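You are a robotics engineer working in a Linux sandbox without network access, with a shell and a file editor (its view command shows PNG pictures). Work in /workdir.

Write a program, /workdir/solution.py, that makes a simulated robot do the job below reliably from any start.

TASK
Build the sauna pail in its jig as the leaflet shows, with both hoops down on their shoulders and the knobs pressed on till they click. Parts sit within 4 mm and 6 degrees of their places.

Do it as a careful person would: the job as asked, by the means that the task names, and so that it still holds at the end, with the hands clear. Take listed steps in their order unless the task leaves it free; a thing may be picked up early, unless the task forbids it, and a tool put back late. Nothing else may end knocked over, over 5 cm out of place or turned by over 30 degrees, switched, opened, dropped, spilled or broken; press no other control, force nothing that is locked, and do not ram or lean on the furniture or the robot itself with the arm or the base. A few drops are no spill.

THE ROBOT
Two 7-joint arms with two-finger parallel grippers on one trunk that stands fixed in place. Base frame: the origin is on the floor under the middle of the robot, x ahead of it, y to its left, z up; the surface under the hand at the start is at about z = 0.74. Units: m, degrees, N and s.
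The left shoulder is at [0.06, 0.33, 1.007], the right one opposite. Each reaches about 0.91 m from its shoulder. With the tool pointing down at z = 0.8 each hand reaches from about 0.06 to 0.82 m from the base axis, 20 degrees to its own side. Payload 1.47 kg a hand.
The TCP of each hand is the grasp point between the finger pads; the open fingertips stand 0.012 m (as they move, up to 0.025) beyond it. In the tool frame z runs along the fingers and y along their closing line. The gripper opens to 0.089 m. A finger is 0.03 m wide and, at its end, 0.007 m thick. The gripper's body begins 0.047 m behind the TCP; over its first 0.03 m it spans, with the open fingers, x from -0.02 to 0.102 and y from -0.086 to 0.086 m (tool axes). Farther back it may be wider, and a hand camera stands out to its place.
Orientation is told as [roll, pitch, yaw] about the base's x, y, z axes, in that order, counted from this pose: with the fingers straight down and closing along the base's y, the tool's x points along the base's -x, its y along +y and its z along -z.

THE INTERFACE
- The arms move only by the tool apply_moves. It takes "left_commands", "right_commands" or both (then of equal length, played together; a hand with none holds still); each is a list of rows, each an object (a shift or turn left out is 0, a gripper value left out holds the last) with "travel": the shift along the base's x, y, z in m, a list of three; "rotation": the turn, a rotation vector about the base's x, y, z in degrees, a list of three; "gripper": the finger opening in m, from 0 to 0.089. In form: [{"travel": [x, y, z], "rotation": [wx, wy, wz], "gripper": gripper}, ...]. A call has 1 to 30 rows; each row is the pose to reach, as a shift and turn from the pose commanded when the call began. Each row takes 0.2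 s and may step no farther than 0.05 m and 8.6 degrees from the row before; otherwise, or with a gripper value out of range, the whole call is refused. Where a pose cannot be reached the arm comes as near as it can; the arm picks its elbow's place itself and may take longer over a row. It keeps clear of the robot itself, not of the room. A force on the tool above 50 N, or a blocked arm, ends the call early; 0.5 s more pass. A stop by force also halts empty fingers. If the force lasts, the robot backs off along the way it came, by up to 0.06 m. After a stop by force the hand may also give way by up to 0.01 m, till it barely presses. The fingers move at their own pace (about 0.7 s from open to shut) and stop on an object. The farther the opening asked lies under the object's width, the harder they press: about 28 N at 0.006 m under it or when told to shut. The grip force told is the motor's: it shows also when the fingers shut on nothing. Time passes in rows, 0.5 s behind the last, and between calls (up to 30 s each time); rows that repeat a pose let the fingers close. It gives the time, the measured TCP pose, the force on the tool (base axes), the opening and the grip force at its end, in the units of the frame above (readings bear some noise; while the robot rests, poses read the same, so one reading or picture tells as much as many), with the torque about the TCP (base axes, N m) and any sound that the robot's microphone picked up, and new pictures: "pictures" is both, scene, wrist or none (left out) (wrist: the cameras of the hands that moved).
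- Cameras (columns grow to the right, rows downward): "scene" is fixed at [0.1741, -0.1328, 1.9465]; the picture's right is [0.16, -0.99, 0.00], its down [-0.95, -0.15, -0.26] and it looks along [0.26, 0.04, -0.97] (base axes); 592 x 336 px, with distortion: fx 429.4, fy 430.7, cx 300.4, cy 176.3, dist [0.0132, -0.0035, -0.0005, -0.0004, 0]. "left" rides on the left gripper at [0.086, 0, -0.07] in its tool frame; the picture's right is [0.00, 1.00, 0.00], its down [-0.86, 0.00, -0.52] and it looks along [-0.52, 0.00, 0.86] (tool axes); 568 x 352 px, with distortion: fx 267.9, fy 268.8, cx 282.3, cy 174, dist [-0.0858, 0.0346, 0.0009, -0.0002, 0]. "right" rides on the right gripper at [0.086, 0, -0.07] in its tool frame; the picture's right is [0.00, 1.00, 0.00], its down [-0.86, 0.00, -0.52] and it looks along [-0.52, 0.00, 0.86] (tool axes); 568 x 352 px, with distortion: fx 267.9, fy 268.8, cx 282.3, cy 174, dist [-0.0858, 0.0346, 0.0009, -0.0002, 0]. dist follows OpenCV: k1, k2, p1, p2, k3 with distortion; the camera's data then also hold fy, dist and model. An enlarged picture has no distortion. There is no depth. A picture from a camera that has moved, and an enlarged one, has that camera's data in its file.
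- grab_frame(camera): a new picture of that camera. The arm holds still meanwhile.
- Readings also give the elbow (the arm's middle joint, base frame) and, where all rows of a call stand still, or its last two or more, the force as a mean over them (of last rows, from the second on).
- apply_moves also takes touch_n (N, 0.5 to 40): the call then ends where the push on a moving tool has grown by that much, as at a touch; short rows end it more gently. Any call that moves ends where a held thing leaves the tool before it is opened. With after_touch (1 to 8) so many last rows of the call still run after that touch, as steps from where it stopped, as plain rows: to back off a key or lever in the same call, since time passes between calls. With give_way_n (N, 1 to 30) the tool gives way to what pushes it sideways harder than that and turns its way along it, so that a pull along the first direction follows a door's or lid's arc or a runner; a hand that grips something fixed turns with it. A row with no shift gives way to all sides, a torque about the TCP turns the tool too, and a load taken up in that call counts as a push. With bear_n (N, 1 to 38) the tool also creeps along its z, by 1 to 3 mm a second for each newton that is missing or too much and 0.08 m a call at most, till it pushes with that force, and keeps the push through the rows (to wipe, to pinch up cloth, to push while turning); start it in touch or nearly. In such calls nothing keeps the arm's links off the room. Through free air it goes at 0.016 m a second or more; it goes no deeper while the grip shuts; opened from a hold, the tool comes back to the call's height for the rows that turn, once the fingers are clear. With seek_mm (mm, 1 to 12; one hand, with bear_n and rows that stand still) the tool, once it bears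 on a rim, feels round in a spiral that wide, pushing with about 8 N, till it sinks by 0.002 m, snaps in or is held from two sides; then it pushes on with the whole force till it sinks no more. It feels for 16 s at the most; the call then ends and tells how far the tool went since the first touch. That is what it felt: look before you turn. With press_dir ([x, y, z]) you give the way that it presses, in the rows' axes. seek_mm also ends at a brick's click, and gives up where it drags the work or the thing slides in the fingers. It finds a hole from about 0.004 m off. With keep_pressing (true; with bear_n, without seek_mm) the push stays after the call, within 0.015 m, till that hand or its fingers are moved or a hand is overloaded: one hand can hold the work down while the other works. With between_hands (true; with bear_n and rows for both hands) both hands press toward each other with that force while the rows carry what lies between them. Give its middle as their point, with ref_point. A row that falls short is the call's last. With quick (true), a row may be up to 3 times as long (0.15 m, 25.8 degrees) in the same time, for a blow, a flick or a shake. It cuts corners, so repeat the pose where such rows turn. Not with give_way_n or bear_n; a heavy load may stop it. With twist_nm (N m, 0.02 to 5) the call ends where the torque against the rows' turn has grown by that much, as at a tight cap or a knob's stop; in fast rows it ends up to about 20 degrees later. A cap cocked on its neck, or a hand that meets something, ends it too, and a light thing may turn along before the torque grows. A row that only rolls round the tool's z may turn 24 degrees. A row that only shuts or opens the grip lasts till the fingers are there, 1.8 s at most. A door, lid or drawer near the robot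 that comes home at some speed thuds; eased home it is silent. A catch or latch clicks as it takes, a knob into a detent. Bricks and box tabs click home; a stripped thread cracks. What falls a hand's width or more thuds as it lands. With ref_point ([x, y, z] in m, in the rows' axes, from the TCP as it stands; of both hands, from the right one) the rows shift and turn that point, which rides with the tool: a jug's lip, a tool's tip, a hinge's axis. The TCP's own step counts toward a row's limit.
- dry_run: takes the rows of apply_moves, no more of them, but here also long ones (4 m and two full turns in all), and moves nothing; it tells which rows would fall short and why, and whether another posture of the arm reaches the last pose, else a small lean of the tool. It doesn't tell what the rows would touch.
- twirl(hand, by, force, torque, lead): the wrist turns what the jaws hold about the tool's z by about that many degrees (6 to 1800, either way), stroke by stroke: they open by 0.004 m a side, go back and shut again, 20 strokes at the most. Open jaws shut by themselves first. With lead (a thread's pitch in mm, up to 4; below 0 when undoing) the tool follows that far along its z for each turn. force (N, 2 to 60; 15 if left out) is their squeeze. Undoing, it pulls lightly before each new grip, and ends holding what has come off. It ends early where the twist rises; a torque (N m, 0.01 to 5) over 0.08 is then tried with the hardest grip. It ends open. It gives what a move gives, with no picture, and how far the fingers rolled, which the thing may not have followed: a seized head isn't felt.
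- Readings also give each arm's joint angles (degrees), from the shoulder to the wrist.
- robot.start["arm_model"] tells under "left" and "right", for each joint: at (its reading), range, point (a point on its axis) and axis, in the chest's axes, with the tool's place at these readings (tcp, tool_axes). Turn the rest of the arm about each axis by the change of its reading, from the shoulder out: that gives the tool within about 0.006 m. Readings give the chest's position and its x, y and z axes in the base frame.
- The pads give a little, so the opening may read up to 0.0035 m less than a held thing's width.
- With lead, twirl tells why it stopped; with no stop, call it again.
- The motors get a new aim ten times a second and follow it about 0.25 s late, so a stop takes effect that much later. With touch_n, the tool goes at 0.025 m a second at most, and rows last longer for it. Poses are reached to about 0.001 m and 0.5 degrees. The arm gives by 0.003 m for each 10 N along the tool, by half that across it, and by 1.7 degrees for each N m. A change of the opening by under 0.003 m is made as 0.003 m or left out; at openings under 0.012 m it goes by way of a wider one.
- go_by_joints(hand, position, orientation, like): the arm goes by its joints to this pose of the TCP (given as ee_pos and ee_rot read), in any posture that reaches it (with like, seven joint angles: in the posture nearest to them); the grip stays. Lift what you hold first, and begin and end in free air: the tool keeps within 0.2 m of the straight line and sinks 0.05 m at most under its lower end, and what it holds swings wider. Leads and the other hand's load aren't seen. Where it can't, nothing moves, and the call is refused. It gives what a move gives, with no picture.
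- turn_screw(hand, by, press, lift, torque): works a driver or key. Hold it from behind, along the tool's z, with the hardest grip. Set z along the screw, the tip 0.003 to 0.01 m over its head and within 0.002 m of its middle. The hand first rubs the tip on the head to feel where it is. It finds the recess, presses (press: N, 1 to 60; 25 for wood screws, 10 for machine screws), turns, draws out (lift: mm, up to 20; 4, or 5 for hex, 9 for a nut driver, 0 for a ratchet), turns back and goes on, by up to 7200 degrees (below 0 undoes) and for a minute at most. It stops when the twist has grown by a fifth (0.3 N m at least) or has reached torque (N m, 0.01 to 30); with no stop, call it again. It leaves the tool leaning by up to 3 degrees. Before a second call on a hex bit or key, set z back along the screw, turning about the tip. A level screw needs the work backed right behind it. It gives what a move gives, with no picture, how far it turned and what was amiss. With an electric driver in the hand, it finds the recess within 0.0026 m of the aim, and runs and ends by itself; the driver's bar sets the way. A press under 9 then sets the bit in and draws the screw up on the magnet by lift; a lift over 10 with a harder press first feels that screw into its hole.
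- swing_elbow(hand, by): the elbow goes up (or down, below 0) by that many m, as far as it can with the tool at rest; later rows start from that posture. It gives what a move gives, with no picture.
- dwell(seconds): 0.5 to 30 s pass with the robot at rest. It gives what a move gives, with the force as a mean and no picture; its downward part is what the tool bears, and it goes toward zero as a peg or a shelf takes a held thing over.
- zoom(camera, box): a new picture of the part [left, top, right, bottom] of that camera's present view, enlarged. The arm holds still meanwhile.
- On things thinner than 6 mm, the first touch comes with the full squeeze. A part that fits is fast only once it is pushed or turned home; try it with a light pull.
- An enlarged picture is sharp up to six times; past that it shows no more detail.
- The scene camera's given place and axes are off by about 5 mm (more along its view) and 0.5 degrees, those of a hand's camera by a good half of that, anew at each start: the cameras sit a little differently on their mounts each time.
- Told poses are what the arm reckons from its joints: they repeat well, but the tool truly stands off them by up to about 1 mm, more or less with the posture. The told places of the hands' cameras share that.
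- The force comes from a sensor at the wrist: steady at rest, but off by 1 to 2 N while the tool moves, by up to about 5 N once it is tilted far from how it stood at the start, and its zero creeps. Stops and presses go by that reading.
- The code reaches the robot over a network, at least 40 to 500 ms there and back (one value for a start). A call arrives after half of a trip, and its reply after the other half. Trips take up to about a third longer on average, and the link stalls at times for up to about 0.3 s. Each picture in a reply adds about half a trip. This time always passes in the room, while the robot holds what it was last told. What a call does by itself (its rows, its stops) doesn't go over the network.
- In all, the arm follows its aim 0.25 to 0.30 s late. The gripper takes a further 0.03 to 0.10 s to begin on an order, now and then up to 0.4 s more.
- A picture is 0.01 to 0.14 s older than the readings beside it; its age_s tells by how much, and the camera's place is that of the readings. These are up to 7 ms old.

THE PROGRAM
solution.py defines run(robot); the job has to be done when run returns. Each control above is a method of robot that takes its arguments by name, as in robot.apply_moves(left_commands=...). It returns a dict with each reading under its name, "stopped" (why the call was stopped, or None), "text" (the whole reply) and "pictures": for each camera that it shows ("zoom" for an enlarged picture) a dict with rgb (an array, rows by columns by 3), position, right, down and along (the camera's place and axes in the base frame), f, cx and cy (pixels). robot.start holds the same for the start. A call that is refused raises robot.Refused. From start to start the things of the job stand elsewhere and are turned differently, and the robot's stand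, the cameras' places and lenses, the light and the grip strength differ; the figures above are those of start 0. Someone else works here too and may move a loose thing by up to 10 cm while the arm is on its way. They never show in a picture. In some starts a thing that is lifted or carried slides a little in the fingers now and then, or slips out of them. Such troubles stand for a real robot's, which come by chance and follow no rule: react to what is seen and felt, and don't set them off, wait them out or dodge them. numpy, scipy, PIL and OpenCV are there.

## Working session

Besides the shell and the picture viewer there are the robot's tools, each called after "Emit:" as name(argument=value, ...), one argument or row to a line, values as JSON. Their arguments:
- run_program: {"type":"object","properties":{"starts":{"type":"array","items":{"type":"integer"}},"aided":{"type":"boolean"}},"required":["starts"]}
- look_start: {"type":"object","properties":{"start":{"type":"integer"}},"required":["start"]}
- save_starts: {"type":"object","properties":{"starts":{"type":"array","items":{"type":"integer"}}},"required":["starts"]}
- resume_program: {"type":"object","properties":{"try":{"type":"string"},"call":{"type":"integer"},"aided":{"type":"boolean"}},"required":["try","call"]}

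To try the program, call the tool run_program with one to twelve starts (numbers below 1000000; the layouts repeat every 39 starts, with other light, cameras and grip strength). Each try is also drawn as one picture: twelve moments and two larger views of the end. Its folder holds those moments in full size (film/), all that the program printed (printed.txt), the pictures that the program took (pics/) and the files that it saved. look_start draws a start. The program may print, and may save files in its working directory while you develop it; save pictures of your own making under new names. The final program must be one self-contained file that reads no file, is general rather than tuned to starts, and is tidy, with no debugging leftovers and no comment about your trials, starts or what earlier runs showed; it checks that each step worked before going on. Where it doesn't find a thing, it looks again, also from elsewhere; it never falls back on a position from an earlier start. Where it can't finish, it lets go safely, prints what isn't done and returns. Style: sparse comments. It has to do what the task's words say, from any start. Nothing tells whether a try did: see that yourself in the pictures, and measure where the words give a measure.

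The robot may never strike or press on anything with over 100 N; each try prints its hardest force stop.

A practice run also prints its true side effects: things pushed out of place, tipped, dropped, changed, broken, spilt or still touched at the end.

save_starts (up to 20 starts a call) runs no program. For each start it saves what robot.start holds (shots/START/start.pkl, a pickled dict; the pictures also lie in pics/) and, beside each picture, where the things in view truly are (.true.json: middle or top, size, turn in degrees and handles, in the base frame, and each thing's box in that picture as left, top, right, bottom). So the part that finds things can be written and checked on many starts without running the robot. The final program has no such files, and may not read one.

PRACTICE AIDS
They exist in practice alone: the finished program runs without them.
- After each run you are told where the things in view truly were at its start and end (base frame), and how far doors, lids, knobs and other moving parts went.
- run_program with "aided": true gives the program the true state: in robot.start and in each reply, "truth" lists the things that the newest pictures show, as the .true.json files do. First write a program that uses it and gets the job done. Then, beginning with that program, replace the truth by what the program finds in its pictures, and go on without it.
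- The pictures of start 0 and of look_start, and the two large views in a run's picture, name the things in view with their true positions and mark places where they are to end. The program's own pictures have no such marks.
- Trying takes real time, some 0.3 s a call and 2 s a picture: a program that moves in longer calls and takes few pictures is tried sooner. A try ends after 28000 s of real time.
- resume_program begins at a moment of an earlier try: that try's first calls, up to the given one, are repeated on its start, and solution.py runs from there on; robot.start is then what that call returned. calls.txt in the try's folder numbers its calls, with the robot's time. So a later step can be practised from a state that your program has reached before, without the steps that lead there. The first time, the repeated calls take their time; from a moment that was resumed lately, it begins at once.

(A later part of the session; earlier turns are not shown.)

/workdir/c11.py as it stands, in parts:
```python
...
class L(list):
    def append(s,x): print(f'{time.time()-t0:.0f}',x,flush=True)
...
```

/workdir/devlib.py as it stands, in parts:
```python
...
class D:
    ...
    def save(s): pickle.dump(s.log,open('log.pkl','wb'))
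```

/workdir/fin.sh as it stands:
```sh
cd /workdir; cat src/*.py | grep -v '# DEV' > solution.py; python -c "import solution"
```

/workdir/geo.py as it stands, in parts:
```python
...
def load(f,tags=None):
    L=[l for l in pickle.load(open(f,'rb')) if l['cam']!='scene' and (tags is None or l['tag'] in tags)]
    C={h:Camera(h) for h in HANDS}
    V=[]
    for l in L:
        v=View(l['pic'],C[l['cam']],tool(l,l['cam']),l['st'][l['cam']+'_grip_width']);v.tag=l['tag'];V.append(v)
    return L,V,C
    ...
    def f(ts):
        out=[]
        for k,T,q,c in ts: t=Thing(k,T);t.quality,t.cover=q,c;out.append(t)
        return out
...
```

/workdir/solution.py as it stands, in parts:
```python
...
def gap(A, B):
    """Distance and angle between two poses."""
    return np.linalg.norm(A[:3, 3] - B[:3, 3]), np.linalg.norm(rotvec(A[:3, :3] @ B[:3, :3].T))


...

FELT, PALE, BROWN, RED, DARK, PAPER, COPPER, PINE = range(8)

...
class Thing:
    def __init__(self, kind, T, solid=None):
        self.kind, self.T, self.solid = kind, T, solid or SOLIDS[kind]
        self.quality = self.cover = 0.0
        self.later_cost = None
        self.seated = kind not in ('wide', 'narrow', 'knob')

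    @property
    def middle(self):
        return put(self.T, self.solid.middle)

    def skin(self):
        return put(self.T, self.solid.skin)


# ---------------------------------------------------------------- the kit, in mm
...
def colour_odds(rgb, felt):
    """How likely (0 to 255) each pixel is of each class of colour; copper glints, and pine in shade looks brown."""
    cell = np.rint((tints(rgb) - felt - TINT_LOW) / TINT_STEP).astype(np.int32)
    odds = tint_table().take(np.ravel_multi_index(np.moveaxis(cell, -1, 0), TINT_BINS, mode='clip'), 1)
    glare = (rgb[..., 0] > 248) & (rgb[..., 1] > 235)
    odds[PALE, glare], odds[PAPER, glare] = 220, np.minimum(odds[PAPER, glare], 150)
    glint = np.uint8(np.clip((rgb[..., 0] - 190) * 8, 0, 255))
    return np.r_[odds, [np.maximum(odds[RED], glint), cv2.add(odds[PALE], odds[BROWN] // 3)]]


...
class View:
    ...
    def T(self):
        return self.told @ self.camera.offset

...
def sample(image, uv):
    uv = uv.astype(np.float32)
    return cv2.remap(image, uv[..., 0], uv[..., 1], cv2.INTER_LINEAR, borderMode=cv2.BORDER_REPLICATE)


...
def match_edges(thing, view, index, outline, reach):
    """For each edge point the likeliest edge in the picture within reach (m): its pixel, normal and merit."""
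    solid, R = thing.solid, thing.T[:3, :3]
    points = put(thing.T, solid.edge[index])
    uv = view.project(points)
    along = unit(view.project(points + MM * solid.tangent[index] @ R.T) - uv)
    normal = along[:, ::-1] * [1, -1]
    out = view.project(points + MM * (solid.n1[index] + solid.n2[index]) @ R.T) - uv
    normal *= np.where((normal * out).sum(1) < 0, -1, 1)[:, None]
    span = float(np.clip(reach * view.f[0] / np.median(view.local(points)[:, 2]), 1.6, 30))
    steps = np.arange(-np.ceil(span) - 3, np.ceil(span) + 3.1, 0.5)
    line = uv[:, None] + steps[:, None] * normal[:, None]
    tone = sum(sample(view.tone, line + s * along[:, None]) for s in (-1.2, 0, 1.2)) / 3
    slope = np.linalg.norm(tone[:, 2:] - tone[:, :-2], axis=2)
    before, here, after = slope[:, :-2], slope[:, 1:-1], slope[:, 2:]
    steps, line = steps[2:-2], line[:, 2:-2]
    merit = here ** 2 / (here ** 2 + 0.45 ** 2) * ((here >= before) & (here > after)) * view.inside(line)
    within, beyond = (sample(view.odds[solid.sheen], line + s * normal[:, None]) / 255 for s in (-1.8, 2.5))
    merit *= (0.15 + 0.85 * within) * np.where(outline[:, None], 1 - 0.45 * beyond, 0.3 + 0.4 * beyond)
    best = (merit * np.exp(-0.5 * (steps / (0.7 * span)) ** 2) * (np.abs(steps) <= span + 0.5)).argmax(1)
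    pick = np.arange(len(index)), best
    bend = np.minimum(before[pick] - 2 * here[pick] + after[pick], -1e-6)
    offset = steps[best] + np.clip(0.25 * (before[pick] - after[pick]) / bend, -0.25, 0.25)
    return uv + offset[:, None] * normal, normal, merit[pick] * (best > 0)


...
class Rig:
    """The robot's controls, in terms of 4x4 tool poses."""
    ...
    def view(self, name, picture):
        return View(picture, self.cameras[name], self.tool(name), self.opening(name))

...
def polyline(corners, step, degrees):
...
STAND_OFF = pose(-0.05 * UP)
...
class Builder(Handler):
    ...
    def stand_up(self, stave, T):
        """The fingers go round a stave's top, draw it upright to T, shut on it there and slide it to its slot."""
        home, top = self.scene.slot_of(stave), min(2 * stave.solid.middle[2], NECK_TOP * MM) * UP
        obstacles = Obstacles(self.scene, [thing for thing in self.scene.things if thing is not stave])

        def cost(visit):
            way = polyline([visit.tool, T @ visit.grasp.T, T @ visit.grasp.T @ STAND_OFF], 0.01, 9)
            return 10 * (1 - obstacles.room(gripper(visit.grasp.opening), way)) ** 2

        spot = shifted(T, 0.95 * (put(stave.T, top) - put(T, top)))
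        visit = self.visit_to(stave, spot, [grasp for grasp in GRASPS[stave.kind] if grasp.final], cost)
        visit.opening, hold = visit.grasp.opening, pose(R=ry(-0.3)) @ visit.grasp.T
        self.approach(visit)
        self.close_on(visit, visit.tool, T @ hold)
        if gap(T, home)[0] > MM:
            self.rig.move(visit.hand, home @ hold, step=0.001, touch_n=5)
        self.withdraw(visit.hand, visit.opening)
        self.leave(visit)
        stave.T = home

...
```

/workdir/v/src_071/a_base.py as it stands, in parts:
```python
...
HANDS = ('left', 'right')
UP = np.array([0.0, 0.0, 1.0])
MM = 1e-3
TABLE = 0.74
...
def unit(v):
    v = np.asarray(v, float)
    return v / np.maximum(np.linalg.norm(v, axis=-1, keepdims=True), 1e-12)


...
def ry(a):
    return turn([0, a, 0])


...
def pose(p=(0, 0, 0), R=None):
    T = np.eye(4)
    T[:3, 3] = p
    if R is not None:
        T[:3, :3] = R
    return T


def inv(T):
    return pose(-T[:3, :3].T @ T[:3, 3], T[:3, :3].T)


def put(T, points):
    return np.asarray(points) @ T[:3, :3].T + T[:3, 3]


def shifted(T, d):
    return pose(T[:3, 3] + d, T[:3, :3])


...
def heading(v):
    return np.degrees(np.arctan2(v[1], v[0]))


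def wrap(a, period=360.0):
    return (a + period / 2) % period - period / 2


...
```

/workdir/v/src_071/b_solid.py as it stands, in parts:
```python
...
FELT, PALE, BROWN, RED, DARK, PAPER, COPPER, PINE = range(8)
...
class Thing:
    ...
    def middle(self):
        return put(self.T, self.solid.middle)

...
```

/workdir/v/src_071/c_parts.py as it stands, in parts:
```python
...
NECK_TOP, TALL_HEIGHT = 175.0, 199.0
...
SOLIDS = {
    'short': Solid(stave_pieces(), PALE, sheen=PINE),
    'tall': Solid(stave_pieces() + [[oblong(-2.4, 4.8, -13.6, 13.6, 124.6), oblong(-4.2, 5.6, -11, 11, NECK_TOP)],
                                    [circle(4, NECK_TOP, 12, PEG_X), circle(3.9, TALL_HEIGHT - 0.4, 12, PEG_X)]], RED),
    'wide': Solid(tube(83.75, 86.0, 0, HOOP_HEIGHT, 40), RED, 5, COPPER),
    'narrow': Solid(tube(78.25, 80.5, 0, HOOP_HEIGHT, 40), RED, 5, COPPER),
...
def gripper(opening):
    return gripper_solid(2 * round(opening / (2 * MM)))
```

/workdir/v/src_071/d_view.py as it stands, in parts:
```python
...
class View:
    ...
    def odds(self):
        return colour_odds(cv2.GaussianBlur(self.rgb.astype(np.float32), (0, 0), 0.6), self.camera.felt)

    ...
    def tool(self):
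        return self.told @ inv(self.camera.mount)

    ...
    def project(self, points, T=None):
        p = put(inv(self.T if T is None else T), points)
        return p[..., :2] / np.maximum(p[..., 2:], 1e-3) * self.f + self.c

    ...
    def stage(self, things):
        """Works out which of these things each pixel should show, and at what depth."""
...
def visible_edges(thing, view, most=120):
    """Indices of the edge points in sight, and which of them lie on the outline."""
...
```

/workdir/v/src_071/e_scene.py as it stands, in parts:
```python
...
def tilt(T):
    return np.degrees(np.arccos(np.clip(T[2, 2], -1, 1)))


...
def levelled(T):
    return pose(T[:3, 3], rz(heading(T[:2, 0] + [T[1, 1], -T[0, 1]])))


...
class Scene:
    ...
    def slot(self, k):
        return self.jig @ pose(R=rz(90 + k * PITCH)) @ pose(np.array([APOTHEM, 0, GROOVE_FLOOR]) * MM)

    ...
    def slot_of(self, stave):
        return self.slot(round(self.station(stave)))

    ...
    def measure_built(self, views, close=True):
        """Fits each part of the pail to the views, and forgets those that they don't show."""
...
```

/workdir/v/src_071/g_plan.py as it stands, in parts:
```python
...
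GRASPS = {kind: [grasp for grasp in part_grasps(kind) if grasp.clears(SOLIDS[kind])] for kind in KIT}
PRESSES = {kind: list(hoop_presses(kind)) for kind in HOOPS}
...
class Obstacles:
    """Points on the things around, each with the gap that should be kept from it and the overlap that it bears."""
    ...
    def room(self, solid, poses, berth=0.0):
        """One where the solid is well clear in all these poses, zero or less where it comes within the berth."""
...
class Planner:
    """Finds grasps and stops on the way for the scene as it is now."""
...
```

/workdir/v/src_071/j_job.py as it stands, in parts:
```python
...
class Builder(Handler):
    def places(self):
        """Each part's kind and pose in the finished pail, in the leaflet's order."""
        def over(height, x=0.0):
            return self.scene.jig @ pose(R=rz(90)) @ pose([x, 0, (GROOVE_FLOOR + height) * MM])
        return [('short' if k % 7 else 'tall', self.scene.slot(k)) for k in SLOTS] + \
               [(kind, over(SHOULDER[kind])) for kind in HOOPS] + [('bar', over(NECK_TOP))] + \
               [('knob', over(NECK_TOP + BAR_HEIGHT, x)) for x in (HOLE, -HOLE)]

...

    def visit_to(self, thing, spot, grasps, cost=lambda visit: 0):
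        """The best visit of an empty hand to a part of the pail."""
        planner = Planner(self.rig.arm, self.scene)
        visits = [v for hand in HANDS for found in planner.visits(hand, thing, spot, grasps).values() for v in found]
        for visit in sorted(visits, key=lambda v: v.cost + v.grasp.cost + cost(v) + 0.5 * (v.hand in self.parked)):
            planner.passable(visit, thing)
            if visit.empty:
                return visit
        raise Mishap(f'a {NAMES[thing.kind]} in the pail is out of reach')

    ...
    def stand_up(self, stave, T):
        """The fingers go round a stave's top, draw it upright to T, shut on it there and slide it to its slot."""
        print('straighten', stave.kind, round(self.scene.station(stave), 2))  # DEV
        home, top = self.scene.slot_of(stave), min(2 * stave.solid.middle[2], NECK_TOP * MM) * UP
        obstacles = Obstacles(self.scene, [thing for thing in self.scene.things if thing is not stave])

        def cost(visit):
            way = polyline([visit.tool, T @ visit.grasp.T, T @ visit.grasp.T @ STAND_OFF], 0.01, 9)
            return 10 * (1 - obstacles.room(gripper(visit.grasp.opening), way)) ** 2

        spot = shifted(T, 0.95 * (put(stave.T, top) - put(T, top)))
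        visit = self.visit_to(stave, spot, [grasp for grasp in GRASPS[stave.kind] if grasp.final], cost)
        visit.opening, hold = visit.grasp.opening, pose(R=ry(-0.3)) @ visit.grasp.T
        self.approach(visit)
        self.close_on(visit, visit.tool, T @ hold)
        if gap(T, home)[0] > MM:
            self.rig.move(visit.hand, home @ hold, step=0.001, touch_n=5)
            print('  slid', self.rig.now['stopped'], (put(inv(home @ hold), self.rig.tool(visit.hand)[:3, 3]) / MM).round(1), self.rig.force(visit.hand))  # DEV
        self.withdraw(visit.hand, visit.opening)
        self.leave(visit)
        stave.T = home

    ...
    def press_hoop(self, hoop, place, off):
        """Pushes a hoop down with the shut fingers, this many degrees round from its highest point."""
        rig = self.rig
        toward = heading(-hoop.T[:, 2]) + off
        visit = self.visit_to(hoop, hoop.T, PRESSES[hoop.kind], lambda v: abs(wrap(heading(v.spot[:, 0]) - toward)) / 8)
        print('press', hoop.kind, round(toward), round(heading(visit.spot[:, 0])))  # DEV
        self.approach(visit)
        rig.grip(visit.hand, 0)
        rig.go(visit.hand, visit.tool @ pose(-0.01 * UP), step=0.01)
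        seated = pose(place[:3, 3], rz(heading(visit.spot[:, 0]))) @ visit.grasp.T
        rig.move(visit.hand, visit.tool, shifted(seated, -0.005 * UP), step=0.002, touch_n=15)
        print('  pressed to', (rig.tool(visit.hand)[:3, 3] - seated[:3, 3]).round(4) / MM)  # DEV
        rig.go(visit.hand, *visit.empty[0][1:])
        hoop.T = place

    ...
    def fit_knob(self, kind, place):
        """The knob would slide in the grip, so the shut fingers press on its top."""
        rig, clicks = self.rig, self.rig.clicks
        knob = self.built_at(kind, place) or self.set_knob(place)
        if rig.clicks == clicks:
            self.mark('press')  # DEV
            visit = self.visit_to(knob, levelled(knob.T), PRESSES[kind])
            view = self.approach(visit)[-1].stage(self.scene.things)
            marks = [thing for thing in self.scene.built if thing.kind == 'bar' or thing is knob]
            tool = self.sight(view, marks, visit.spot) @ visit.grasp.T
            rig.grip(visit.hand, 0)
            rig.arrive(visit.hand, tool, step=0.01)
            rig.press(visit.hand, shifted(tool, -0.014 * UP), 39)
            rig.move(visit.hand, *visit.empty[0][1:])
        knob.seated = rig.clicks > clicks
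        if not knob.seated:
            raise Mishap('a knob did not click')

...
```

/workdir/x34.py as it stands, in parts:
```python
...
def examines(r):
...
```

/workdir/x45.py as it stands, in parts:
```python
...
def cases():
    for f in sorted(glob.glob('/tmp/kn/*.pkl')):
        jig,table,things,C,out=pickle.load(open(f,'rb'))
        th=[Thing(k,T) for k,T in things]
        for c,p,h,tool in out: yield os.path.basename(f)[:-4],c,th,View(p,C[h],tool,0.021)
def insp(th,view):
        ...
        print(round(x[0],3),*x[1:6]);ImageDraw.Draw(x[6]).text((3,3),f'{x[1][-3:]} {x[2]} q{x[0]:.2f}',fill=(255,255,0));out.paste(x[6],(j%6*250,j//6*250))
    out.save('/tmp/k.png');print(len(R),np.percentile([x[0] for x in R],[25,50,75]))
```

```bash
cd /workdir && cat > x48.py <<'EOF'
from x45 import *
from PIL import ImageDraw
want={('393',1054),('393',1295),('413',867),('437',812),('388',737),('398',761)}
out=Image.new('RGB',(1500,520));j=0
for r,c,th,v in cases():
    if (r[-3:],c) not in want: continue
    for k,w in enumerate((0,.5)):
        o=v.odds[:8];v.__dict__['odds']=np.r_[o,[np.clip(o[DARK]+w*(o[RED].astype(float)+o[BROWN]),0,255).astype(np.uint8)]]
        SOLIDS['knob'].sheen=8
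        part,D=insp(th,v);v.stage(th+[part])
        im=Image.fromarray(np.clip(v.rgb*1.6,0,255).astype(np.uint8));d=ImageDraw.Draw(im)
        i,_=visible_edges(part,v,200)
        for u in v.project(put(part.T,part.solid.edge[i])): d.ellipse((u[0]-1,u[1]-1,u[0]+1,u[1]+1),fill=(0,255,0))
        m=v.project(v.tool[:3,3]+0.012*v.tool[:3,2]);s=v.f[0]*0.2
        im=im.crop((m[0]-s,m[1]-s,m[0]+s,m[1]+s)).resize((250,250),Image.BICUBIC).rotate(180)
        ImageDraw.Draw(im).text((3,3),f'{r[-3:]} {c} q{part.quality:.2f} {(D[:3,3]/MM).round(1)} t{tilt(D):.0f} tool{tilt(v.tool):.0f}',fill=(255,255,0));out.paste(im,(j*250,k*260))
    j+=1
out.save('/tmp/k.png')
EOF
OMP_NUM_THREADS=1 python x48.py
cat > x49.py <<'EOF'
from x38 import *
np.set_printoptions(linewidth=200,formatter={'float':'{:5.2f}'.format})
S,E=examines('071_start439')
b=Builder.__new__(Builder);b.scene=S
for c,V in E[2:7]:
    S.built=[Thing('short' if k%7 else 'tall',S.slot(k)) for k in range(14)]+[Thing(k,T) for k,T in b.places()[14:15]]
    S.measure_built(V);st=S.built[8];T=S.slot_of(st);top=2*st.solid.middle[2]*UP
    spot=shifted(T,0.95*(put(st.T,top)-put(T,top)));print(c,'top off',(put(inv(T)@st.T,top)-top)/MM,'tall',(put(inv(S.slot(7))@S.built[7].T,0.16*UP)-0.16*UP)/MM)
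    for nm,things in (('all',[t for t in S.things if t is not st]),('no tall',[t for t in S.things if t is not st and t.kind!='tall'])):
        O=Obstacles(S,things)
        for sp in spot,T: print('  ',nm,np.array([min(O.room(gripper(o),[sp@g.T]) for o in(g.opening,g.width)) for g in GRASPS['short'] if g.final]))
EOF
OMP_NUM_THREADS=1 python x49.py
```

```text
588 top off [ 4.30  0.12 -0.74] tall [ 0.52 -0.01 -0.82]
   all [-0.28 -1.85  0.01 -3.98 -0.48 -6.71 -0.57 -3.51 -0.94 -0.29 -2.40  0.01 -4.53 -0.48 -6.59 -0.57 -3.00 -0.94]
   all [-0.08 -1.83  0.47 -3.94  0.55 -6.73  0.18 -3.32 -0.74 -0.28 -2.39  0.40 -4.50  0.55 -6.60  0.18 -3.06 -0.74]
   no tall [ 0.84  1.00  0.01  1.00 -0.48  1.00 -0.57  1.00 -0.94  0.84  1.00  0.01  1.00 -0.48  1.00 -0.57  1.00 -0.94]
   no tall [ 1.00  1.00  1.00  1.00  1.00  1.00  0.18  1.00 -0.74  1.00  1.00  1.00  1.00  1.00  1.00  0.18  1.00 -0.74]
648 top off [ 4.31  0.15 -1.06] tall [ 0.59  0.16 -1.70]
   all [-0.14 -1.83 -0.03 -3.94 -0.44 -6.73 -0.60 -3.38 -0.90 -0.28 -2.38 -0.03 -4.50 -0.44 -6.60 -0.60 -3.05 -0.90]
   all [ 0.14 -1.80  0.49 -3.89  0.49 -6.67  0.21 -3.36 -0.71 -0.28 -2.36  0.49 -4.45  0.49 -6.63  0.21 -3.12 -0.71]
   no tall [ 0.80  1.00 -0.03  1.00 -0.44  1.00 -0.60  1.00 -0.90  0.80  1.00 -0.03  1.00 -0.44  1.00 -0.60  1.00 -0.90]
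   no tall [ 1.00  1.00  1.00  1.00  1.00  1.00  0.21  1.00 -0.71  1.00  1.00  1.00  1.00  1.00  1.00  0.21  1.00 -0.71]
707 top off [ 4.30  0.12 -0.78] tall [ 0.50  0.01 -0.92]
   all [-0.27 -1.85 -0.14 -3.98 -0.45 -6.71 -0.60 -3.49 -0.90 -0.29 -2.41 -0.14 -4.53 -0.45 -6.59 -0.60 -3.00 -0.90]
   all [-0.05 -1.83  0.46 -3.94  0.54 -6.73  0.22 -3.29 -0.69 -0.29 -2.39  0.43 -4.50  0.54 -6.60  0.22 -3.06 -0.69]
   no tall [ 0.70  1.00 -0.14  1.00 -0.45  1.00 -0.60  1.00 -0.90  0.70  1.00 -0.14  1.00 -0.45  1.00 -0.60  1.00 -0.90]
   no tall [ 1.00  1.00  1.00  1.00  1.00  1.00  0.22  1.00 -0.69  1.00  1.00  1.00  1.00  1.00  1.00  0.22  1.00 -0.69]
766 top off [ 4.25  0.06 -1.03] tall [ 0.58  0.17 -1.77]
   all [-0.11 -1.85 -0.09 -3.96 -0.43 -6.71 -0.62 -3.34 -0.88 -0.30 -2.41 -0.09 -4.52 -0.43 -6.58 -0.62 -3.03 -0.88]
   all [ 0.16 -1.80  0.51 -3.89  0.51 -6.67  0.22 -3.37 -0.69 -0.28 -2.37  0.51 -4.46  0.51 -6.63  0.22 -3.10 -0.69]
   no tall [ 0.73  1.00 -0.09  1.00 -0.43  1.00 -0.62  1.00 -0.88  0.73  1.00 -0.09  1.00 -0.43  1.00 -0.62  1.00 -0.88]
   no tall [ 1.00  1.00  1.00  1.00  1.00  1.00  0.22  1.00 -0.69  1.00  1.00  1.00  1.00  1.00  1.00  0.22  1.00 -0.69]
825 top off [ 4.40 -0.08 -0.63] tall [ 0.54  0.02 -0.93]
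   all [-0.23 -1.89  0.01 -4.02 -0.51 -6.71 -0.60 -3.44 -0.97 -0.33 -2.45  0.01 -4.57 -0.51 -6.56 -0.60 -2.97 -0.97]
   all [-0.05 -1.83  0.48 -3.94  0.54 -6.73  0.20 -3.29 -0.71 -0.29 -2.39  0.43 -4.50  0.54 -6.59  0.20 -3.06 -0.71]
   no tall [ 0.84  1.00  0.01  1.00 -0.51  1.00 -0.60  1.00 -0.97  0.84  1.00  0.01  1.00 -0.51  1.00 -0.60  1.00 -0.97]
   no tall [ 1.00  1.00  1.00  1.00  1.00  1.00  0.20  1.00 -0.71  1.00  1.00  1.00  1.00  1.00  1.00  0.20  1.00 -0.71]
```

View /tmp/k.png

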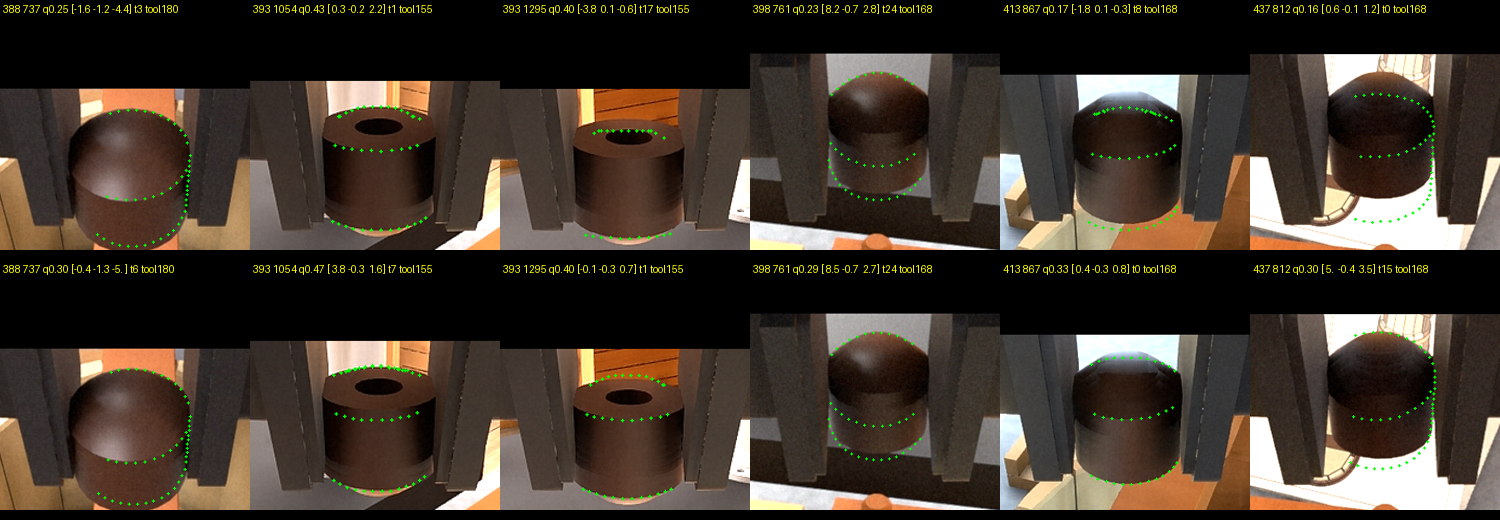

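```bash
cd /workdir && python - <<'EOF'
import glob
def rep(a,b):
    hits=[f for f in glob.glob('src/*.py') if a in open(f).read()]
    assert len(hits)==1,(a,hits)
    s=open(hits[0]).read();assert s.count(a)==1;open(hits[0],'w').write(s.replace(a,b))
rep("FELT, PALE, BROWN, RED, DARK, PAPER, COPPER, PINE = range(8)","FELT, PALE, BROWN, RED, DARK, PAPER, COPPER, PINE, GLOSS = range(9)")
rep('''    def skin(self):
        return put(self.T, self.solid.skin)
''','''    @property
    def sheen(self):
        """The colour that its edges show; a knob up at the bar takes on some of the bar's."""
        return GLOSS if self.kind == 'knob' and self.T[2, 3] > TABLE + 0.15 else self.solid.sheen

    def skin(self):
        return put(self.T, self.solid.skin)
''')
rep("sample(view.odds[solid.sheen], line","sample(view.odds[thing.sheen], line")
rep('''    return np.r_[odds, [np.maximum(odds[RED], glint), cv2.add(odds[PALE], odds[BROWN] // 3)]]''',
'''    gloss = cv2.add(odds[DARK], odds[RED] // 2 + odds[BROWN] // 2)
    return np.r_[odds, [np.maximum(odds[RED], glint), cv2.add(odds[PALE], odds[BROWN] // 3), gloss]]''')
rep('''        spot = shifted(T, 0.95 * (put(stave.T, top) - put(T, top)))
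''','''        lean = put(stave.T, top) - put(T, top)
        spot = shifted(T, unit(lean) * max(np.linalg.norm(lean) - 0.0025, 0))      # for room beside its neighbours
''')
EOF
grep -n "def unit" -A3 src/a_base.py; grep -n "\.odds\b" src/*.py | cut -c1-170; cat > x50.py <<'EOF'
from x38 import *
S,E=examines('071_start439')
st0=pickle.load(open('shots/0/start.pkl','rb'))
class Rg: pass
b=Builder.__new__(Builder);b.scene=S
import inspect as I
print(I.getsource(Rig.__init__) if 0 else '')
EOF
grep -n "^class Rig" -A22 solution.py
```

```text
25:def unit(v):
26-    v = np.asarray(v, float)
27-    return v / np.maximum(np.linalg.norm(v, axis=-1, keepdims=True), 1e-12)
28-
src/d_view.py:65:        return (self.odds[FELT] > 128) & (self.rgb.max(-1) < 245)
src/d_view.py:205:    within, beyond = (sample(view.odds[thing.sheen], line + s * normal[:, None]) / 255 for s in (-1.8, 2.5))
src/e_scene.py:17:        total, count = total + view.odds[colour][v, u] / 255 * seen, count + seen
src/e_scene.py:205:        odds = view.odds * np.float32(1 / 255)
src/e_scene.py:231:        strange = cv2.erode(bare & np.uint8(view.odds[PALE] // 2 + view.odds[RED] // 2 > 100), None)
1211:class Rig:
1212-    """The robot's controls, in terms of 4x4 tool poses."""
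1213-
1214-    def __init__(self, robot):
1215-        self.robot, self.now, self.clicks = robot, robot.start, 0
1216-        self.arm = {hand: Arm(robot.start, hand) for hand in HANDS}
1217-        self.cameras = {name: Camera(name) for name in HANDS}
1218-
1219-    def tool(self, hand):
1220-        R = Rotation.from_euler('xyz', self.now[hand + '_ee_rot'], degrees=True).as_matrix()
1221-        return pose(self.now[hand + '_ee_pos'], R @ DOWN)
1222-
1223-    def joints(self, hand):
1224-        return np.array(self.now[hand + '_joint angles'])
1225-
1226-    def opening(self, hand):
1227-        return self.now[hand + '_grip_width']
1228-
1229-    def force(self, hand):
1230-        return np.array(self.now.get(hand + '_mean force') or self.now[hand + '_ft_force'])
1231-
1232-    def call(self, control, **arguments):
1233-        reply = control(**arguments)
```

```bash
cd /workdir && sed -n '200,216p' src/e_scene.py; cat > x50.py <<'EOF'
from x38 import *
S,E=examines('071_start439')
class Rb: start=pickle.load(open('shots/10/start.pkl','rb'))
b=Builder.__new__(Builder);b.scene=S;b.rig=Rig(Rb);b.parked=set()
for k in (1,6,8,13,3,10,0,7):
    row=[]
    for ang in (0,1,2.2,4,7,11,15,18):
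        S.built=[Thing('short' if j%7 else 'tall',S.slot(j)) for j in range(14)]
        st=S.built[k];T=st.T;st.T=T@pose(0.012*UP)@pose(R=ry(ang))@pose(-0.012*UP);top=min(2*st.solid.middle[2],NECK_TOP*MM)*UP
        lean=put(st.T,top)-put(T,top);s=''
        for sh in 0.95*lean,unit(lean)*max(np.linalg.norm(lean)-0.0025,0):
            try: b.visit_to(st,shifted(T,sh),[g for g in GRASPS[st.kind] if g.final]);s+='y'
            except Mishap: s+='-'
        row.append(f'{ang}:{s}')
    print(k,*row,flush=True)
EOF
OMP_NUM_THREADS=1 timeout 500 python x50.py; OMP_NUM_THREADS=1 python x45.py | head -12
```

```text
    def evidence(self, view):
        """Per pixel, how much better a pale, red or dark thing would account for it than the staged things do."""
        expected = np.array([thing.solid.colour for thing in view.staged] + [FELT], np.uint8)[view.label]
        expected[(view.label < 0) & (self.inset(self.ground(view)) < 0)] = PAPER
        odds = view.odds * np.float32(1 / 255)
        fitting = [odds[FELT], odds[PALE], odds[BROWN] + 0.3 * odds[DARK], odds[RED], odds[DARK] + odds[RED],
                   odds[PAPER] + odds[FELT] + 0.5 * (odds[PALE] + odds[RED] + odds[DARK])]
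        fit = np.max([cv2.dilate(np.uint8(expected == c), None) * fitting[c] for c in range(6)], 0)
        fit = np.maximum(fit, odds[FELT])
        gains = [np.log((mine + 0.05) / (fit + 0.05))
                 for mine in (odds[PALE], cv2.dilate(odds[RED], None), odds[DARK] + 0.3 * odds[RED])]
        return {colour: np.minimum(gain, 2 * gain) for colour, gain in zip((PALE, RED, DARK), gains)}

    def changed(self, view):
        """What in this view isn't as it was thought to be, if anything. Each spot is reported only once."""
        def news(spots, least):
1 0:yy 1:yy 2.2:-y 4:yy 7:y- 11:yy 15:yy 18:yy
6 0:yy 1:yy 2.2:-y 4:yy 7:y- 11:yy 15:yy 18:yy
8 0:yy 1:yy 2.2:-y 4:yy 7:y- 11:yy 15:yy 18:yy
13 0:yy 1:yy 2.2:-y 4:yy 7:y- 11:yy 15:yy 18:yy
3 0:yy 1:yy 2.2:yy 4:yy 7:yy 11:yy 15:yy 18:yy
10 0:yy 1:yy 2.2:yy 4:yy 7:yy 11:yy 15:yy 18:yy
0 0:yy 1:yy 2.2:yy 4:yy 7:yy 11:yy 15:yy 18:yy
7 0:yy 1:yy 2.2:yy 4:yy 7:yy 11:yy 15:yy 18:yy
0.043 059_start395 837 [-1.1  0.  -0.9] 0.2 0.0
0.047 067_start431 698 [-0.9  0.  -0.7] 0.2 0.06
0.127 066_start427 774 [-0.6 -0.1 -0.6] 0.8 0.37
0.245 071_start439 1225 [ 0.6 -0.2  0.7] 0.2 0.24
0.252 071_start439 1071 [ 0.8 -0.3  1. ] 0.7 0.25
0.257 071_start439 1148 [ 1.2 -0.3  1.3] 0.8 0.2
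0.258 071_start439 993 [ 1.3 -0.3  1.3] 0.5 0.2
0.258 063_start409 873 [ 0.1 -0.6  0.7] 1.7 0.84
0.279 071_start439 1302 [ 1.5 -0.5  1.1] 0.5 0.35
0.288 062_start398 761 [ 8.5 -0.7  2.7] 24.3 0.65
0.288 057_start386 723 [ 0.7 -0.4  1.5] 0.4 0.81
0.29 071_start439 950 [0.1 0.8 0.4] 0.2 0.31
```

```bash
cd /workdir && python - <<'EOF'
import glob
def rep(a,b):
    hits=[f for f in glob.glob('src/*.py') if a in open(f).read()]
    assert len(hits)==1,(a,hits)
    s=open(hits[0]).read();assert s.count(a)==1;open(hits[0],'w').write(s.replace(a,b))
rep('''    def visit_to(self, thing, spot, grasps, cost=lambda visit: 0):
        """The best visit of an empty hand to a part of the pail."""
        planner = Planner(self.rig.arm, self.scene)
        visits = [v for hand in HANDS for found in planner.visits(hand, thing, spot, grasps).values() for v in found]
''','''    def visit_to(self, thing, spots, grasps, cost=lambda visit: 0):
        """The best visit of an empty hand to a part of the pail, at any of these spots."""
        planner = Planner(self.rig.arm, self.scene)
        visits = [visit for spot, hand in itertools.product(spots, HANDS)
                  for found in planner.visits(hand, thing, spot, grasps).values() for visit in found]
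''')
rep('''        spot = shifted(T, unit(lean) * max(np.linalg.norm(lean) - 0.0025, 0))      # for room beside its neighbours
        visit = self.visit_to(stave, spot, [''','''        spots = shifted(T, 0.95 * lean), shifted(T, unit(lean) * max(np.linalg.norm(lean) - 0.0025, 0))
        visit = self.visit_to(stave, spots, [''')
rep('''        visit = self.visit_to(hoop, hoop.T, PRESSES[hoop.kind], lambda v: abs(wrap(heading(v.spot[:, 0]) - toward)) / 8)
''','''        visit = self.visit_to(hoop, [hoop.T], PRESSES[hoop.kind],
                              lambda visit: abs(wrap(heading(visit.spot[:, 0]) - toward)) / 8)
''')
rep("self.visit_to(knob, levelled(knob.T), PRESSES[kind])","self.visit_to(knob, [levelled(knob.T)], PRESSES[kind])")
EOF
grep -n "visit_to" src/*.py; grep -n "def approach" -A28 src/*.py | cut -d- -f3- ; grep -n "def close_on" -A22 src/*.py | cut -d- -f3-
sed -i 's/for sh in 0.95\*lean,unit(lean)\*max(np.linalg.norm(lean)-0.0025,0):/for sh in [(0.95*lean,unit(lean)*max(np.linalg.norm(lean)-0.0025,0))]:/; s/b.visit_to(st,shifted(T,sh),/b.visit_to(st,[shifted(T,x) for x in sh],/; s/for k in (1,6,8,13,3,10,0,7)/for k in (1,8,3)/; s/(0,1,2.2,4,7,11,15,18)/(-4,-2.5,0,1,1.6,2.2,2.6,3,3.5,4,5,6,7,8,9,11,15,18)/' x50.py; OMP_NUM_THREADS=1 timeout 500 python x50.py; cat x41.py; cat dev.py | head -70
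```

```text
src/j_job.py:67:    def visit_to(self, thing, spots, grasps, cost=lambda visit: 0):
src/j_job.py:161:        visit = self.visit_to(stave, spots, [grasp for grasp in GRASPS[stave.kind] if grasp.final], cost)
src/j_job.py:222:        visit = self.visit_to(hoop, [hoop.T], PRESSES[hoop.kind],
src/j_job.py:311:            visit = self.visit_to(knob, [levelled(knob.T)], PRESSES[kind])
src/i_hand.py:20:    def approach(self, visit):
        """Brings the open hand to just short of a visit's pose, with a look on the way and one there."""
        _, back, top, _ = visit.empty[0]
        self.enter(visit, visit.empty)
        views = [self.glance(visit.hand)]
        self.rig.go(visit.hand, top, back, grip=max(visit.grasp.opening + 0.02, 0.035))
        return views + [self.glance(visit.hand)]

    def leave(self, visit):
        self.rig.go(visit.hand, *visit.empty[0][2:])

    def close_on(self, visit, *way):
        """Moves the fingers in round a part and shuts them."""
        rig, hand, tool = self.rig, visit.hand, way[-1]
        rig.arrive(hand, rig.arm[hand].eased(way[0] @ STAND_OFF), grip=visit.opening)
        rig.move(hand, *way, step=0.005, touch_n=5)
        if gap(rig.tool(hand), tool)[0] < 0.004:
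            rig.arrive(hand, tool)
            rig.grip(hand, 0)
        print('  grip', rig.opening(hand), rig.force(hand), np.round(gap(rig.tool(hand), tool), 4))  # DEV
        if not visit.grasp.holds(rig.opening(hand)):
            self.scene.blocked.append(tool)
            self.withdraw(hand, visit.opening)
            raise Mishap('the fingers missed a part')

    def withdraw(self, hand, opening):
        self.rig.grip(hand, max(opening, 0.013))
        self.rig.move(hand, self.rig.arm[hand].eased(self.rig.tool(hand) @ STAND_OFF), step=0.01)

src/i_hand.py:31:    def close_on(self, visit, *way):
        """Moves the fingers in round a part and shuts them."""
        rig, hand, tool = self.rig, visit.hand, way[-1]
        rig.arrive(hand, rig.arm[hand].eased(way[0] @ STAND_OFF), grip=visit.opening)
        rig.move(hand, *way, step=0.005, touch_n=5)
        if gap(rig.tool(hand), tool)[0] < 0.004:
            rig.arrive(hand, tool)
            rig.grip(hand, 0)
        print('  grip', rig.opening(hand), rig.force(hand), np.round(gap(rig.tool(hand), tool), 4))  # DEV
        if not visit.grasp.holds(rig.opening(hand)):
            self.scene.blocked.append(tool)
            self.withdraw(hand, visit.opening)
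            raise Mishap('the fingers missed a part')

    def withdraw(self, hand, opening):
        self.rig.grip(hand, max(opening, 0.013))
        self.rig.move(hand, self.rig.arm[hand].eased(self.rig.tool(hand) @ STAND_OFF), step=0.01)

    def aim(self, thing, visit):
        """Goes up to a loose part and gives the tool pose on it, or None if the plan doesn't stand a close look."""
        views, planned = self.approach(visit), thing.T
        self.scene.recheck(thing, views)
        tool = thing.T @ inv(planned) @ visit.tool
1 -4:y -2.5:y 0:y 1:y 1.6:y 2.2:y 2.6:- 3:y 3.5:y 4:y 5:y 6:- 7:y 8:y 9:y 11:y 15:y 18:y
8 -4:y -2.5:y 0:y 1:y 1.6:y 2.2:y 2.6:- 3:y 3.5:y 4:y 5:y 6:- 7:y 8:y 9:y 11:y 15:y 18:y
3 -4:y -2.5:y 0:y 1:y 1.6:y 2.2:y 2.6:y 3:y 3.5:y 4:y 5:y 6:y 7:y 8:y 9:y 11:y 15:y 18:y
from x38 import *
exec(open('dev.py').read())
import types
r=sys.argv[1];call=int(sys.argv[2])
S,W,groups,view,idx,fs=setup(r);fill(S,0)
b=types.SimpleNamespace(scene=S,parked=set(),held=None,rig=types.SimpleNamespace(cameras={v.camera.name:v.camera for v in W}))
st=pickle.load(open(f'shots/{r[-3:]}/start.pkl','rb'))
pickle.dump(dict(start={k:v for k,v in st.items() if k not in('pictures','truth')},marks={call:_state(b)}),open(f'runs/{r}/marks.pkl','wb'));print([t.seated for t in S.built])


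import pickle,traceback,time
np.set_printoptions(suppress=True,legacy='1.25')
def _draw(view,k=1.5):
    im=cv2.resize(view.rgb,None,fx=k,fy=k,interpolation=cv2.INTER_CUBIC)
    for t in view.staged:
        i,o=visible_edges(t,view,500)
        if len(i)==0: continue
        uv=(view.project(put(t.T,t.solid.edge[i]))+0.5)*k-0.5
        for p,q in zip(uv,o): cv2.circle(im,(int(p[0]*16),int(p[1]*16)),13,(0,255,0) if q else (0,120,255),-1,cv2.LINE_AA,4)
    return im
_N=[0];_LOG=[];_CALLS=[0]
def _note(self,tag,view):
    _N[0]+=1;cv2.imwrite(f'n{_N[0]:03d}_{tag}.jpg',_draw(view)[...,::-1])
Looker.note=_note
def _state(b):
    S=b.scene;f=lambda ts:[(t.kind,t.T,t.quality,t.cover) for t in ts]
    return dict(fixtures=f(S.fixtures),built=f(S.built),loose=f(S.loose),outline=S.outline,seated=[t.seated for t in S.built],parked=set(b.parked),held=b.held and f([b.held]),
                cams={h:dict(c.__dict__,mounts=list(c.mounts[:40]),swatches=list(c.swatches)) for h,c in b.rig.cameras.items()})
class _Spy:
    def __init__(s,r): s.r=r;s.start=r.start;s.Refused=r.Refused;s.n=0;s.texts=[];s.truth=None
    def __getattr__(s,k):
        def f(**a):
            s.n+=1;o=getattr(s.r,k)(**a);s.texts.append((s.n,k,{x:y for x,y in a.items()},o['text']));s.truth=o.get('truth') or s.truth;return o
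        return f
RESUME=None;FAULT={}
def _fault(self,hand):
    k=self.held.kind;v=FAULT.get(k)
    if v and v.pop(0):
        self.rig.grip(hand,self.rig.opening(hand)+0.012);raise Mishap('injected drop of '+k)
Looker.fault=_fault
_KIND={'short pale stave':'short','tall brown stave':'tall','wide copper hoop':'wide','narrow copper hoop':'narrow','pail handle bar':'bar','handle knob':'knob'}
def _restore(b,st):
    def f(ts):
        out=[]
        for k,T,q,c in ts: t=Thing(k,T);t.quality,t.cover=q,c;out.append(t)
        return out
    S=b.scene;S.fixtures,S.built,S.loose,S.outline=f(st['fixtures']),f(st['built']),f(st['loose']),st['outline']
    for t,x in zip(S.built,st.get('seated',[True]*19)): t.seated=x
    b.parked=set(st['parked']);b.held=f(st['held'])[0] if st['held'] else None
    for h,c in b.rig.cameras.items(): c.__dict__.update(st['cams'][h])
    b.__dict__.update(st.get('extra',{}))
def run(robot):
    spy=_Spy(robot)
    if RESUME:
        D=pickle.load(open(f'/workdir/runs/{RESUME[0]}/marks.pkl','rb'));spy.start={**D['start'],**robot.start};spy.n=RESUME[1]
    b=Builder(spy);rig=b.rig;ov=rig.view;marks={}
    if RESUME: _restore(b,D['marks'][RESUME[1]])
    def view(name,picture):
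        _LOG.append(dict(cam=name,truth=spy.truth,pic={**picture,'rgb':cv2.imencode('.jpg',picture['rgb'],[cv2.IMWRITE_JPEG_QUALITY,95,cv2.IMWRITE_JPEG_SAMPLING_FACTOR,cv2.IMWRITE_JPEG_SAMPLING_FACTOR_444])[1]},n=spy.n,st={k:v for k,v in rig.now.items() if k not in('pictures','truth','text')},tag='',state=_state(b) if b.scene.outline is not None else None))
        return ov(name,picture)
    def mark(what=''):
        marks[spy.n]=_state(b);print(f'@{spy.n}',what,end=' ')
    rig.view=view;b.mark=mark
    import io,sys
    out=io.StringIO()
    try:
        with contextlib.redirect_stdout(out): MAIN(b)
    except Exception:
        print(traceback.format_exc()[-500:]);print(spy.texts[-1][3][:500])
    if spy.truth: spy.grab_frame(camera='scene');_LOG.append(dict(cam='scene',truth=spy.truth))
    open('dev.txt','w').write(out.getvalue())
    import re
    ls=[re.sub(r'^.*?Looking again: ','',l)[:45] for l in out.getvalue().splitlines() if 'Looking again' in l]
    print([(l,len(list(g))) for l,g in itertools.groupby(ls)][:8]);print(out.getvalue().splitlines()[-1][-150:])
    import resource;print('clock',rig.now['clock'],'cpu',round(time.process_time()),'MB',resource.getrusage(0).ru_maxrss//1024)
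    [pickle.dump(_LOG[i:i+250],open(f'log{i//250}.pkl','wb')) for i in range(0,len(_LOG),250)];pickle.dump(dict(start={k:v for k,v in spy.start.items() if k!='pictures'},marks=marks,texts=spy.texts),open('marks.pkl','wb'))
def MAIN(b):
    try: b.build()
```

```bash
cd /workdir && python - <<'EOF'
s=open('src/j_job.py').read()
a=s.index("        obstacles = Obstacles(self.scene, [thing for thing in self.scene.things if thing is not stave])")
b=s.index("        visit = self.visit_to(stave, spots,")
s=s[:a]+'''        obstacles = Obstacles(self.scene, [thing for thing in self.scene.things if thing is not stave])
        lean = 0.95 * (put(stave.T, top) - put(T, top))
        spots = [shifted(T, unit(lean) * max(np.linalg.norm(lean) - short, 0)) for short in (0, 0.0015, 0.003)]

        def cost(visit):
            way = polyline([visit.tool, T @ visit.grasp.T, T @ visit.grasp.T @ STAND_OFF], 0.01, 9)
            return 10 * (1 - obstacles.room(gripper(visit.grasp.opening), way)) ** 2 + 500 * gap(visit.spot, spots[0])[0]

'''.replace("            return 10 * (1 - obstacles.room(gripper(visit.grasp.opening), way)) ** 2 + 500 * gap(visit.spot, spots[0])[0]",
"            room = obstacles.room(gripper(visit.grasp.opening), way)\n            return 10 * (1 - room) ** 2 + 500 * gap(visit.spot, spots[0])[0]")+s[b:]
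open('src/j_job.py','w').write(s)
EOF
sed -i 's/for sh in \[(0.95\*lean.*$/for sh in [[unit(lean)*max(0.95*np.linalg.norm(lean)-x,0) for x in(0,0.0015,0.003)]]:/; s/for k in (1,8,3)/for k in (1,8)/; s/(-4,-2.5,0,1,1.6,2.2,2.6,3,3.5,4,5,6,7,8,9,11,15,18)/(1.6,2,2.2,2.4,2.6,2.8,3,3.5,4,5,5.5,6,6.5,7,8)/' x50.py; OMP_NUM_THREADS=1 timeout 500 python x50.py; sed -n '148,176p' src/j_job.py; cat mk.sh; ls runs/070_start427; tail -30 runs/070_start427/solution.py
```

```text
1 1.6:y 2:y 2.2:y 2.4:y 2.6:y 2.8:y 3:y 3.5:y 4:y 5:y 5.5:y 6:y 6.5:y 7:y 8:y
8 1.6:y 2:y 2.2:y 2.4:y 2.6:y 2.8:y 3:y 3.5:y 4:y 5:y 5.5:y 6:y 6.5:y 7:y 8:y

    def stand_up(self, stave, T):
        """The fingers go round a stave's top, draw it upright to T, shut on it there and slide it to its slot."""
        print('straighten', stave.kind, round(self.scene.station(stave), 2))  # DEV
        home, top = self.scene.slot_of(stave), min(2 * stave.solid.middle[2], NECK_TOP * MM) * UP
        obstacles = Obstacles(self.scene, [thing for thing in self.scene.things if thing is not stave])
        lean = 0.95 * (put(stave.T, top) - put(T, top))
        spots = [shifted(T, unit(lean) * max(np.linalg.norm(lean) - short, 0)) for short in (0, 0.0015, 0.003)]

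        def cost(visit):
            way = polyline([visit.tool, T @ visit.grasp.T, T @ visit.grasp.T @ STAND_OFF], 0.01, 9)
            room = obstacles.room(gripper(visit.grasp.opening), way)
            return 10 * (1 - room) ** 2 + 500 * gap(visit.spot, spots[0])[0]

        visit = self.visit_to(stave, spots, [grasp for grasp in GRASPS[stave.kind] if grasp.final], cost)
        visit.opening, hold = visit.grasp.opening, pose(R=ry(-0.3)) @ visit.grasp.T
        self.approach(visit)
        self.close_on(visit, visit.tool, T @ hold)
        if gap(T, home)[0] > MM:
            self.rig.move(visit.hand, home @ hold, step=0.001, touch_n=5)
            print('  slid', self.rig.now['stopped'], (put(inv(home @ hold), self.rig.tool(visit.hand)[:3, 3]) / MM).round(1), self.rig.force(visit.hand))  # DEV
        self.withdraw(visit.hand, visit.opening)
        self.leave(visit)
        stave.T = home

    def straighten(self):
        """Sets right the staves that lean so far that a hoop would catch on them, then those that stand astray.

        What lies against them goes first.
cd /workdir; cat src/*.py dev.py $1 > solution.py; python -c "import solution"
calls.txt
dev.txt
film
film.png
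log0.pkl
marks.pkl
n001_examine.jpg
n002_examine.jpg
n003_examine.jpg
n004_examine.jpg
n005_examine.jpg
n006_examine.jpg
n007_examine.jpg
n008_examine.jpg
n009_examine.jpg
n010_pick.jpg
n011_held.jpg
n012_target.jpg
n013_held.jpg
n014_examine.jpg
n015_examine.jpg
n016_examine.jpg
n017_examine.jpg
n018_examine.jpg
n019_examine.jpg
n020_pick.jpg
n021_held.jpg
n022_target.jpg
n023_held.jpg
n024_examine.jpg
n025_examine.jpg
n026_examine.jpg
n027_pick.jpg
n028_held.jpg
n029_held.jpg
n030_held.jpg
n031_placed.jpg
n032_pick.jpg
n033_held.jpg
n034_target.jpg
n035_placed.jpg
n036_target.jpg
n037_pick.jpg
n038_held.jpg
n039_target.jpg
n040_placed.jpg
n041_target.jpg
n042_examine.jpg
n043_examine.jpg
n044_examine.jpg
pics
printed.txt
solution.py
    b.__dict__.update(st.get('extra',{}))
def run(robot):
    spy=_Spy(robot)
    if RESUME:
        D=pickle.load(open(f'/workdir/runs/{RESUME[0]}/marks.pkl','rb'));spy.start={**D['start'],**robot.start};spy.n=RESUME[1]
    b=Builder(spy);rig=b.rig;ov=rig.view;marks={}
    if RESUME: _restore(b,D['marks'][RESUME[1]])
    def view(name,picture):
        _LOG.append(dict(cam=name,truth=spy.truth,pic={**picture,'rgb':cv2.imencode('.jpg',picture['rgb'],[cv2.IMWRITE_JPEG_QUALITY,95,cv2.IMWRITE_JPEG_SAMPLING_FACTOR,cv2.IMWRITE_JPEG_SAMPLING_FACTOR_444])[1]},n=spy.n,st={k:v for k,v in rig.now.items() if k not in('pictures','truth','text')},tag='',state=_state(b) if b.scene.outline is not None else None))
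        return ov(name,picture)
    def mark(what=''):
        marks[spy.n]=_state(b);print(f'@{spy.n}',what,end=' ')
    rig.view=view;b.mark=mark
    import io,sys
    out=io.StringIO()
    try:
        with contextlib.redirect_stdout(out): MAIN(b)
    except Exception:
        print(traceback.format_exc()[-500:]);print(spy.texts[-1][3][:500])
    if spy.truth: spy.grab_frame(camera='scene');_LOG.append(dict(cam='scene',truth=spy.truth))
    open('dev.txt','w').write(out.getvalue())
    import re
    ls=[re.sub(r'^.*?Looking again: ','',l)[:45] for l in out.getvalue().splitlines() if 'Looking again' in l]
    print([(l,len(list(g))) for l,g in itertools.groupby(ls)][:8]);print(out.getvalue().splitlines()[-1][-150:])
    import resource;print('clock',rig.now['clock'],'cpu',round(time.process_time()),'MB',resource.getrusage(0).ru_maxrss//1024)
    [pickle.dump(_LOG[i:i+250],open(f'log{i//250}.pkl','wb')) for i in range(0,len(_LOG),250)];pickle.dump(dict(start={k:v for k,v in spy.start.items() if k!='pictures'},marks=marks,texts=spy.texts),open('marks.pkl','wb'))
def MAIN(b):
    try: b.build()
    finally: b.finish()
RESUME=('066_start427',523)
```

Emit:
save_starts(
  starts=[439],
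)

```text
shots/439: start.pkl, pics/000_scene.true.json, pics/000_right.true.json, pics/000_left.true.json
```

```bash
cd /workdir && sed -n '582,588p' runs/071_start439/calls.txt; python x41.py 071_start439 584 && echo "RESUME=('071_start439',584)" > /tmp/r.py && sh mk.sh /tmp/r.py
```

```text
582 982.7 s go_by_joints
583 983.7 s dwell
584 983.8 s zoom
585 987.0 s apply_moves
586 990.4 s go_by_joints
587 991.4 s dwell
588 991.5 s zoom
[True, True, True, True, True, True, True, True, True, True, True, True, True, True]
```

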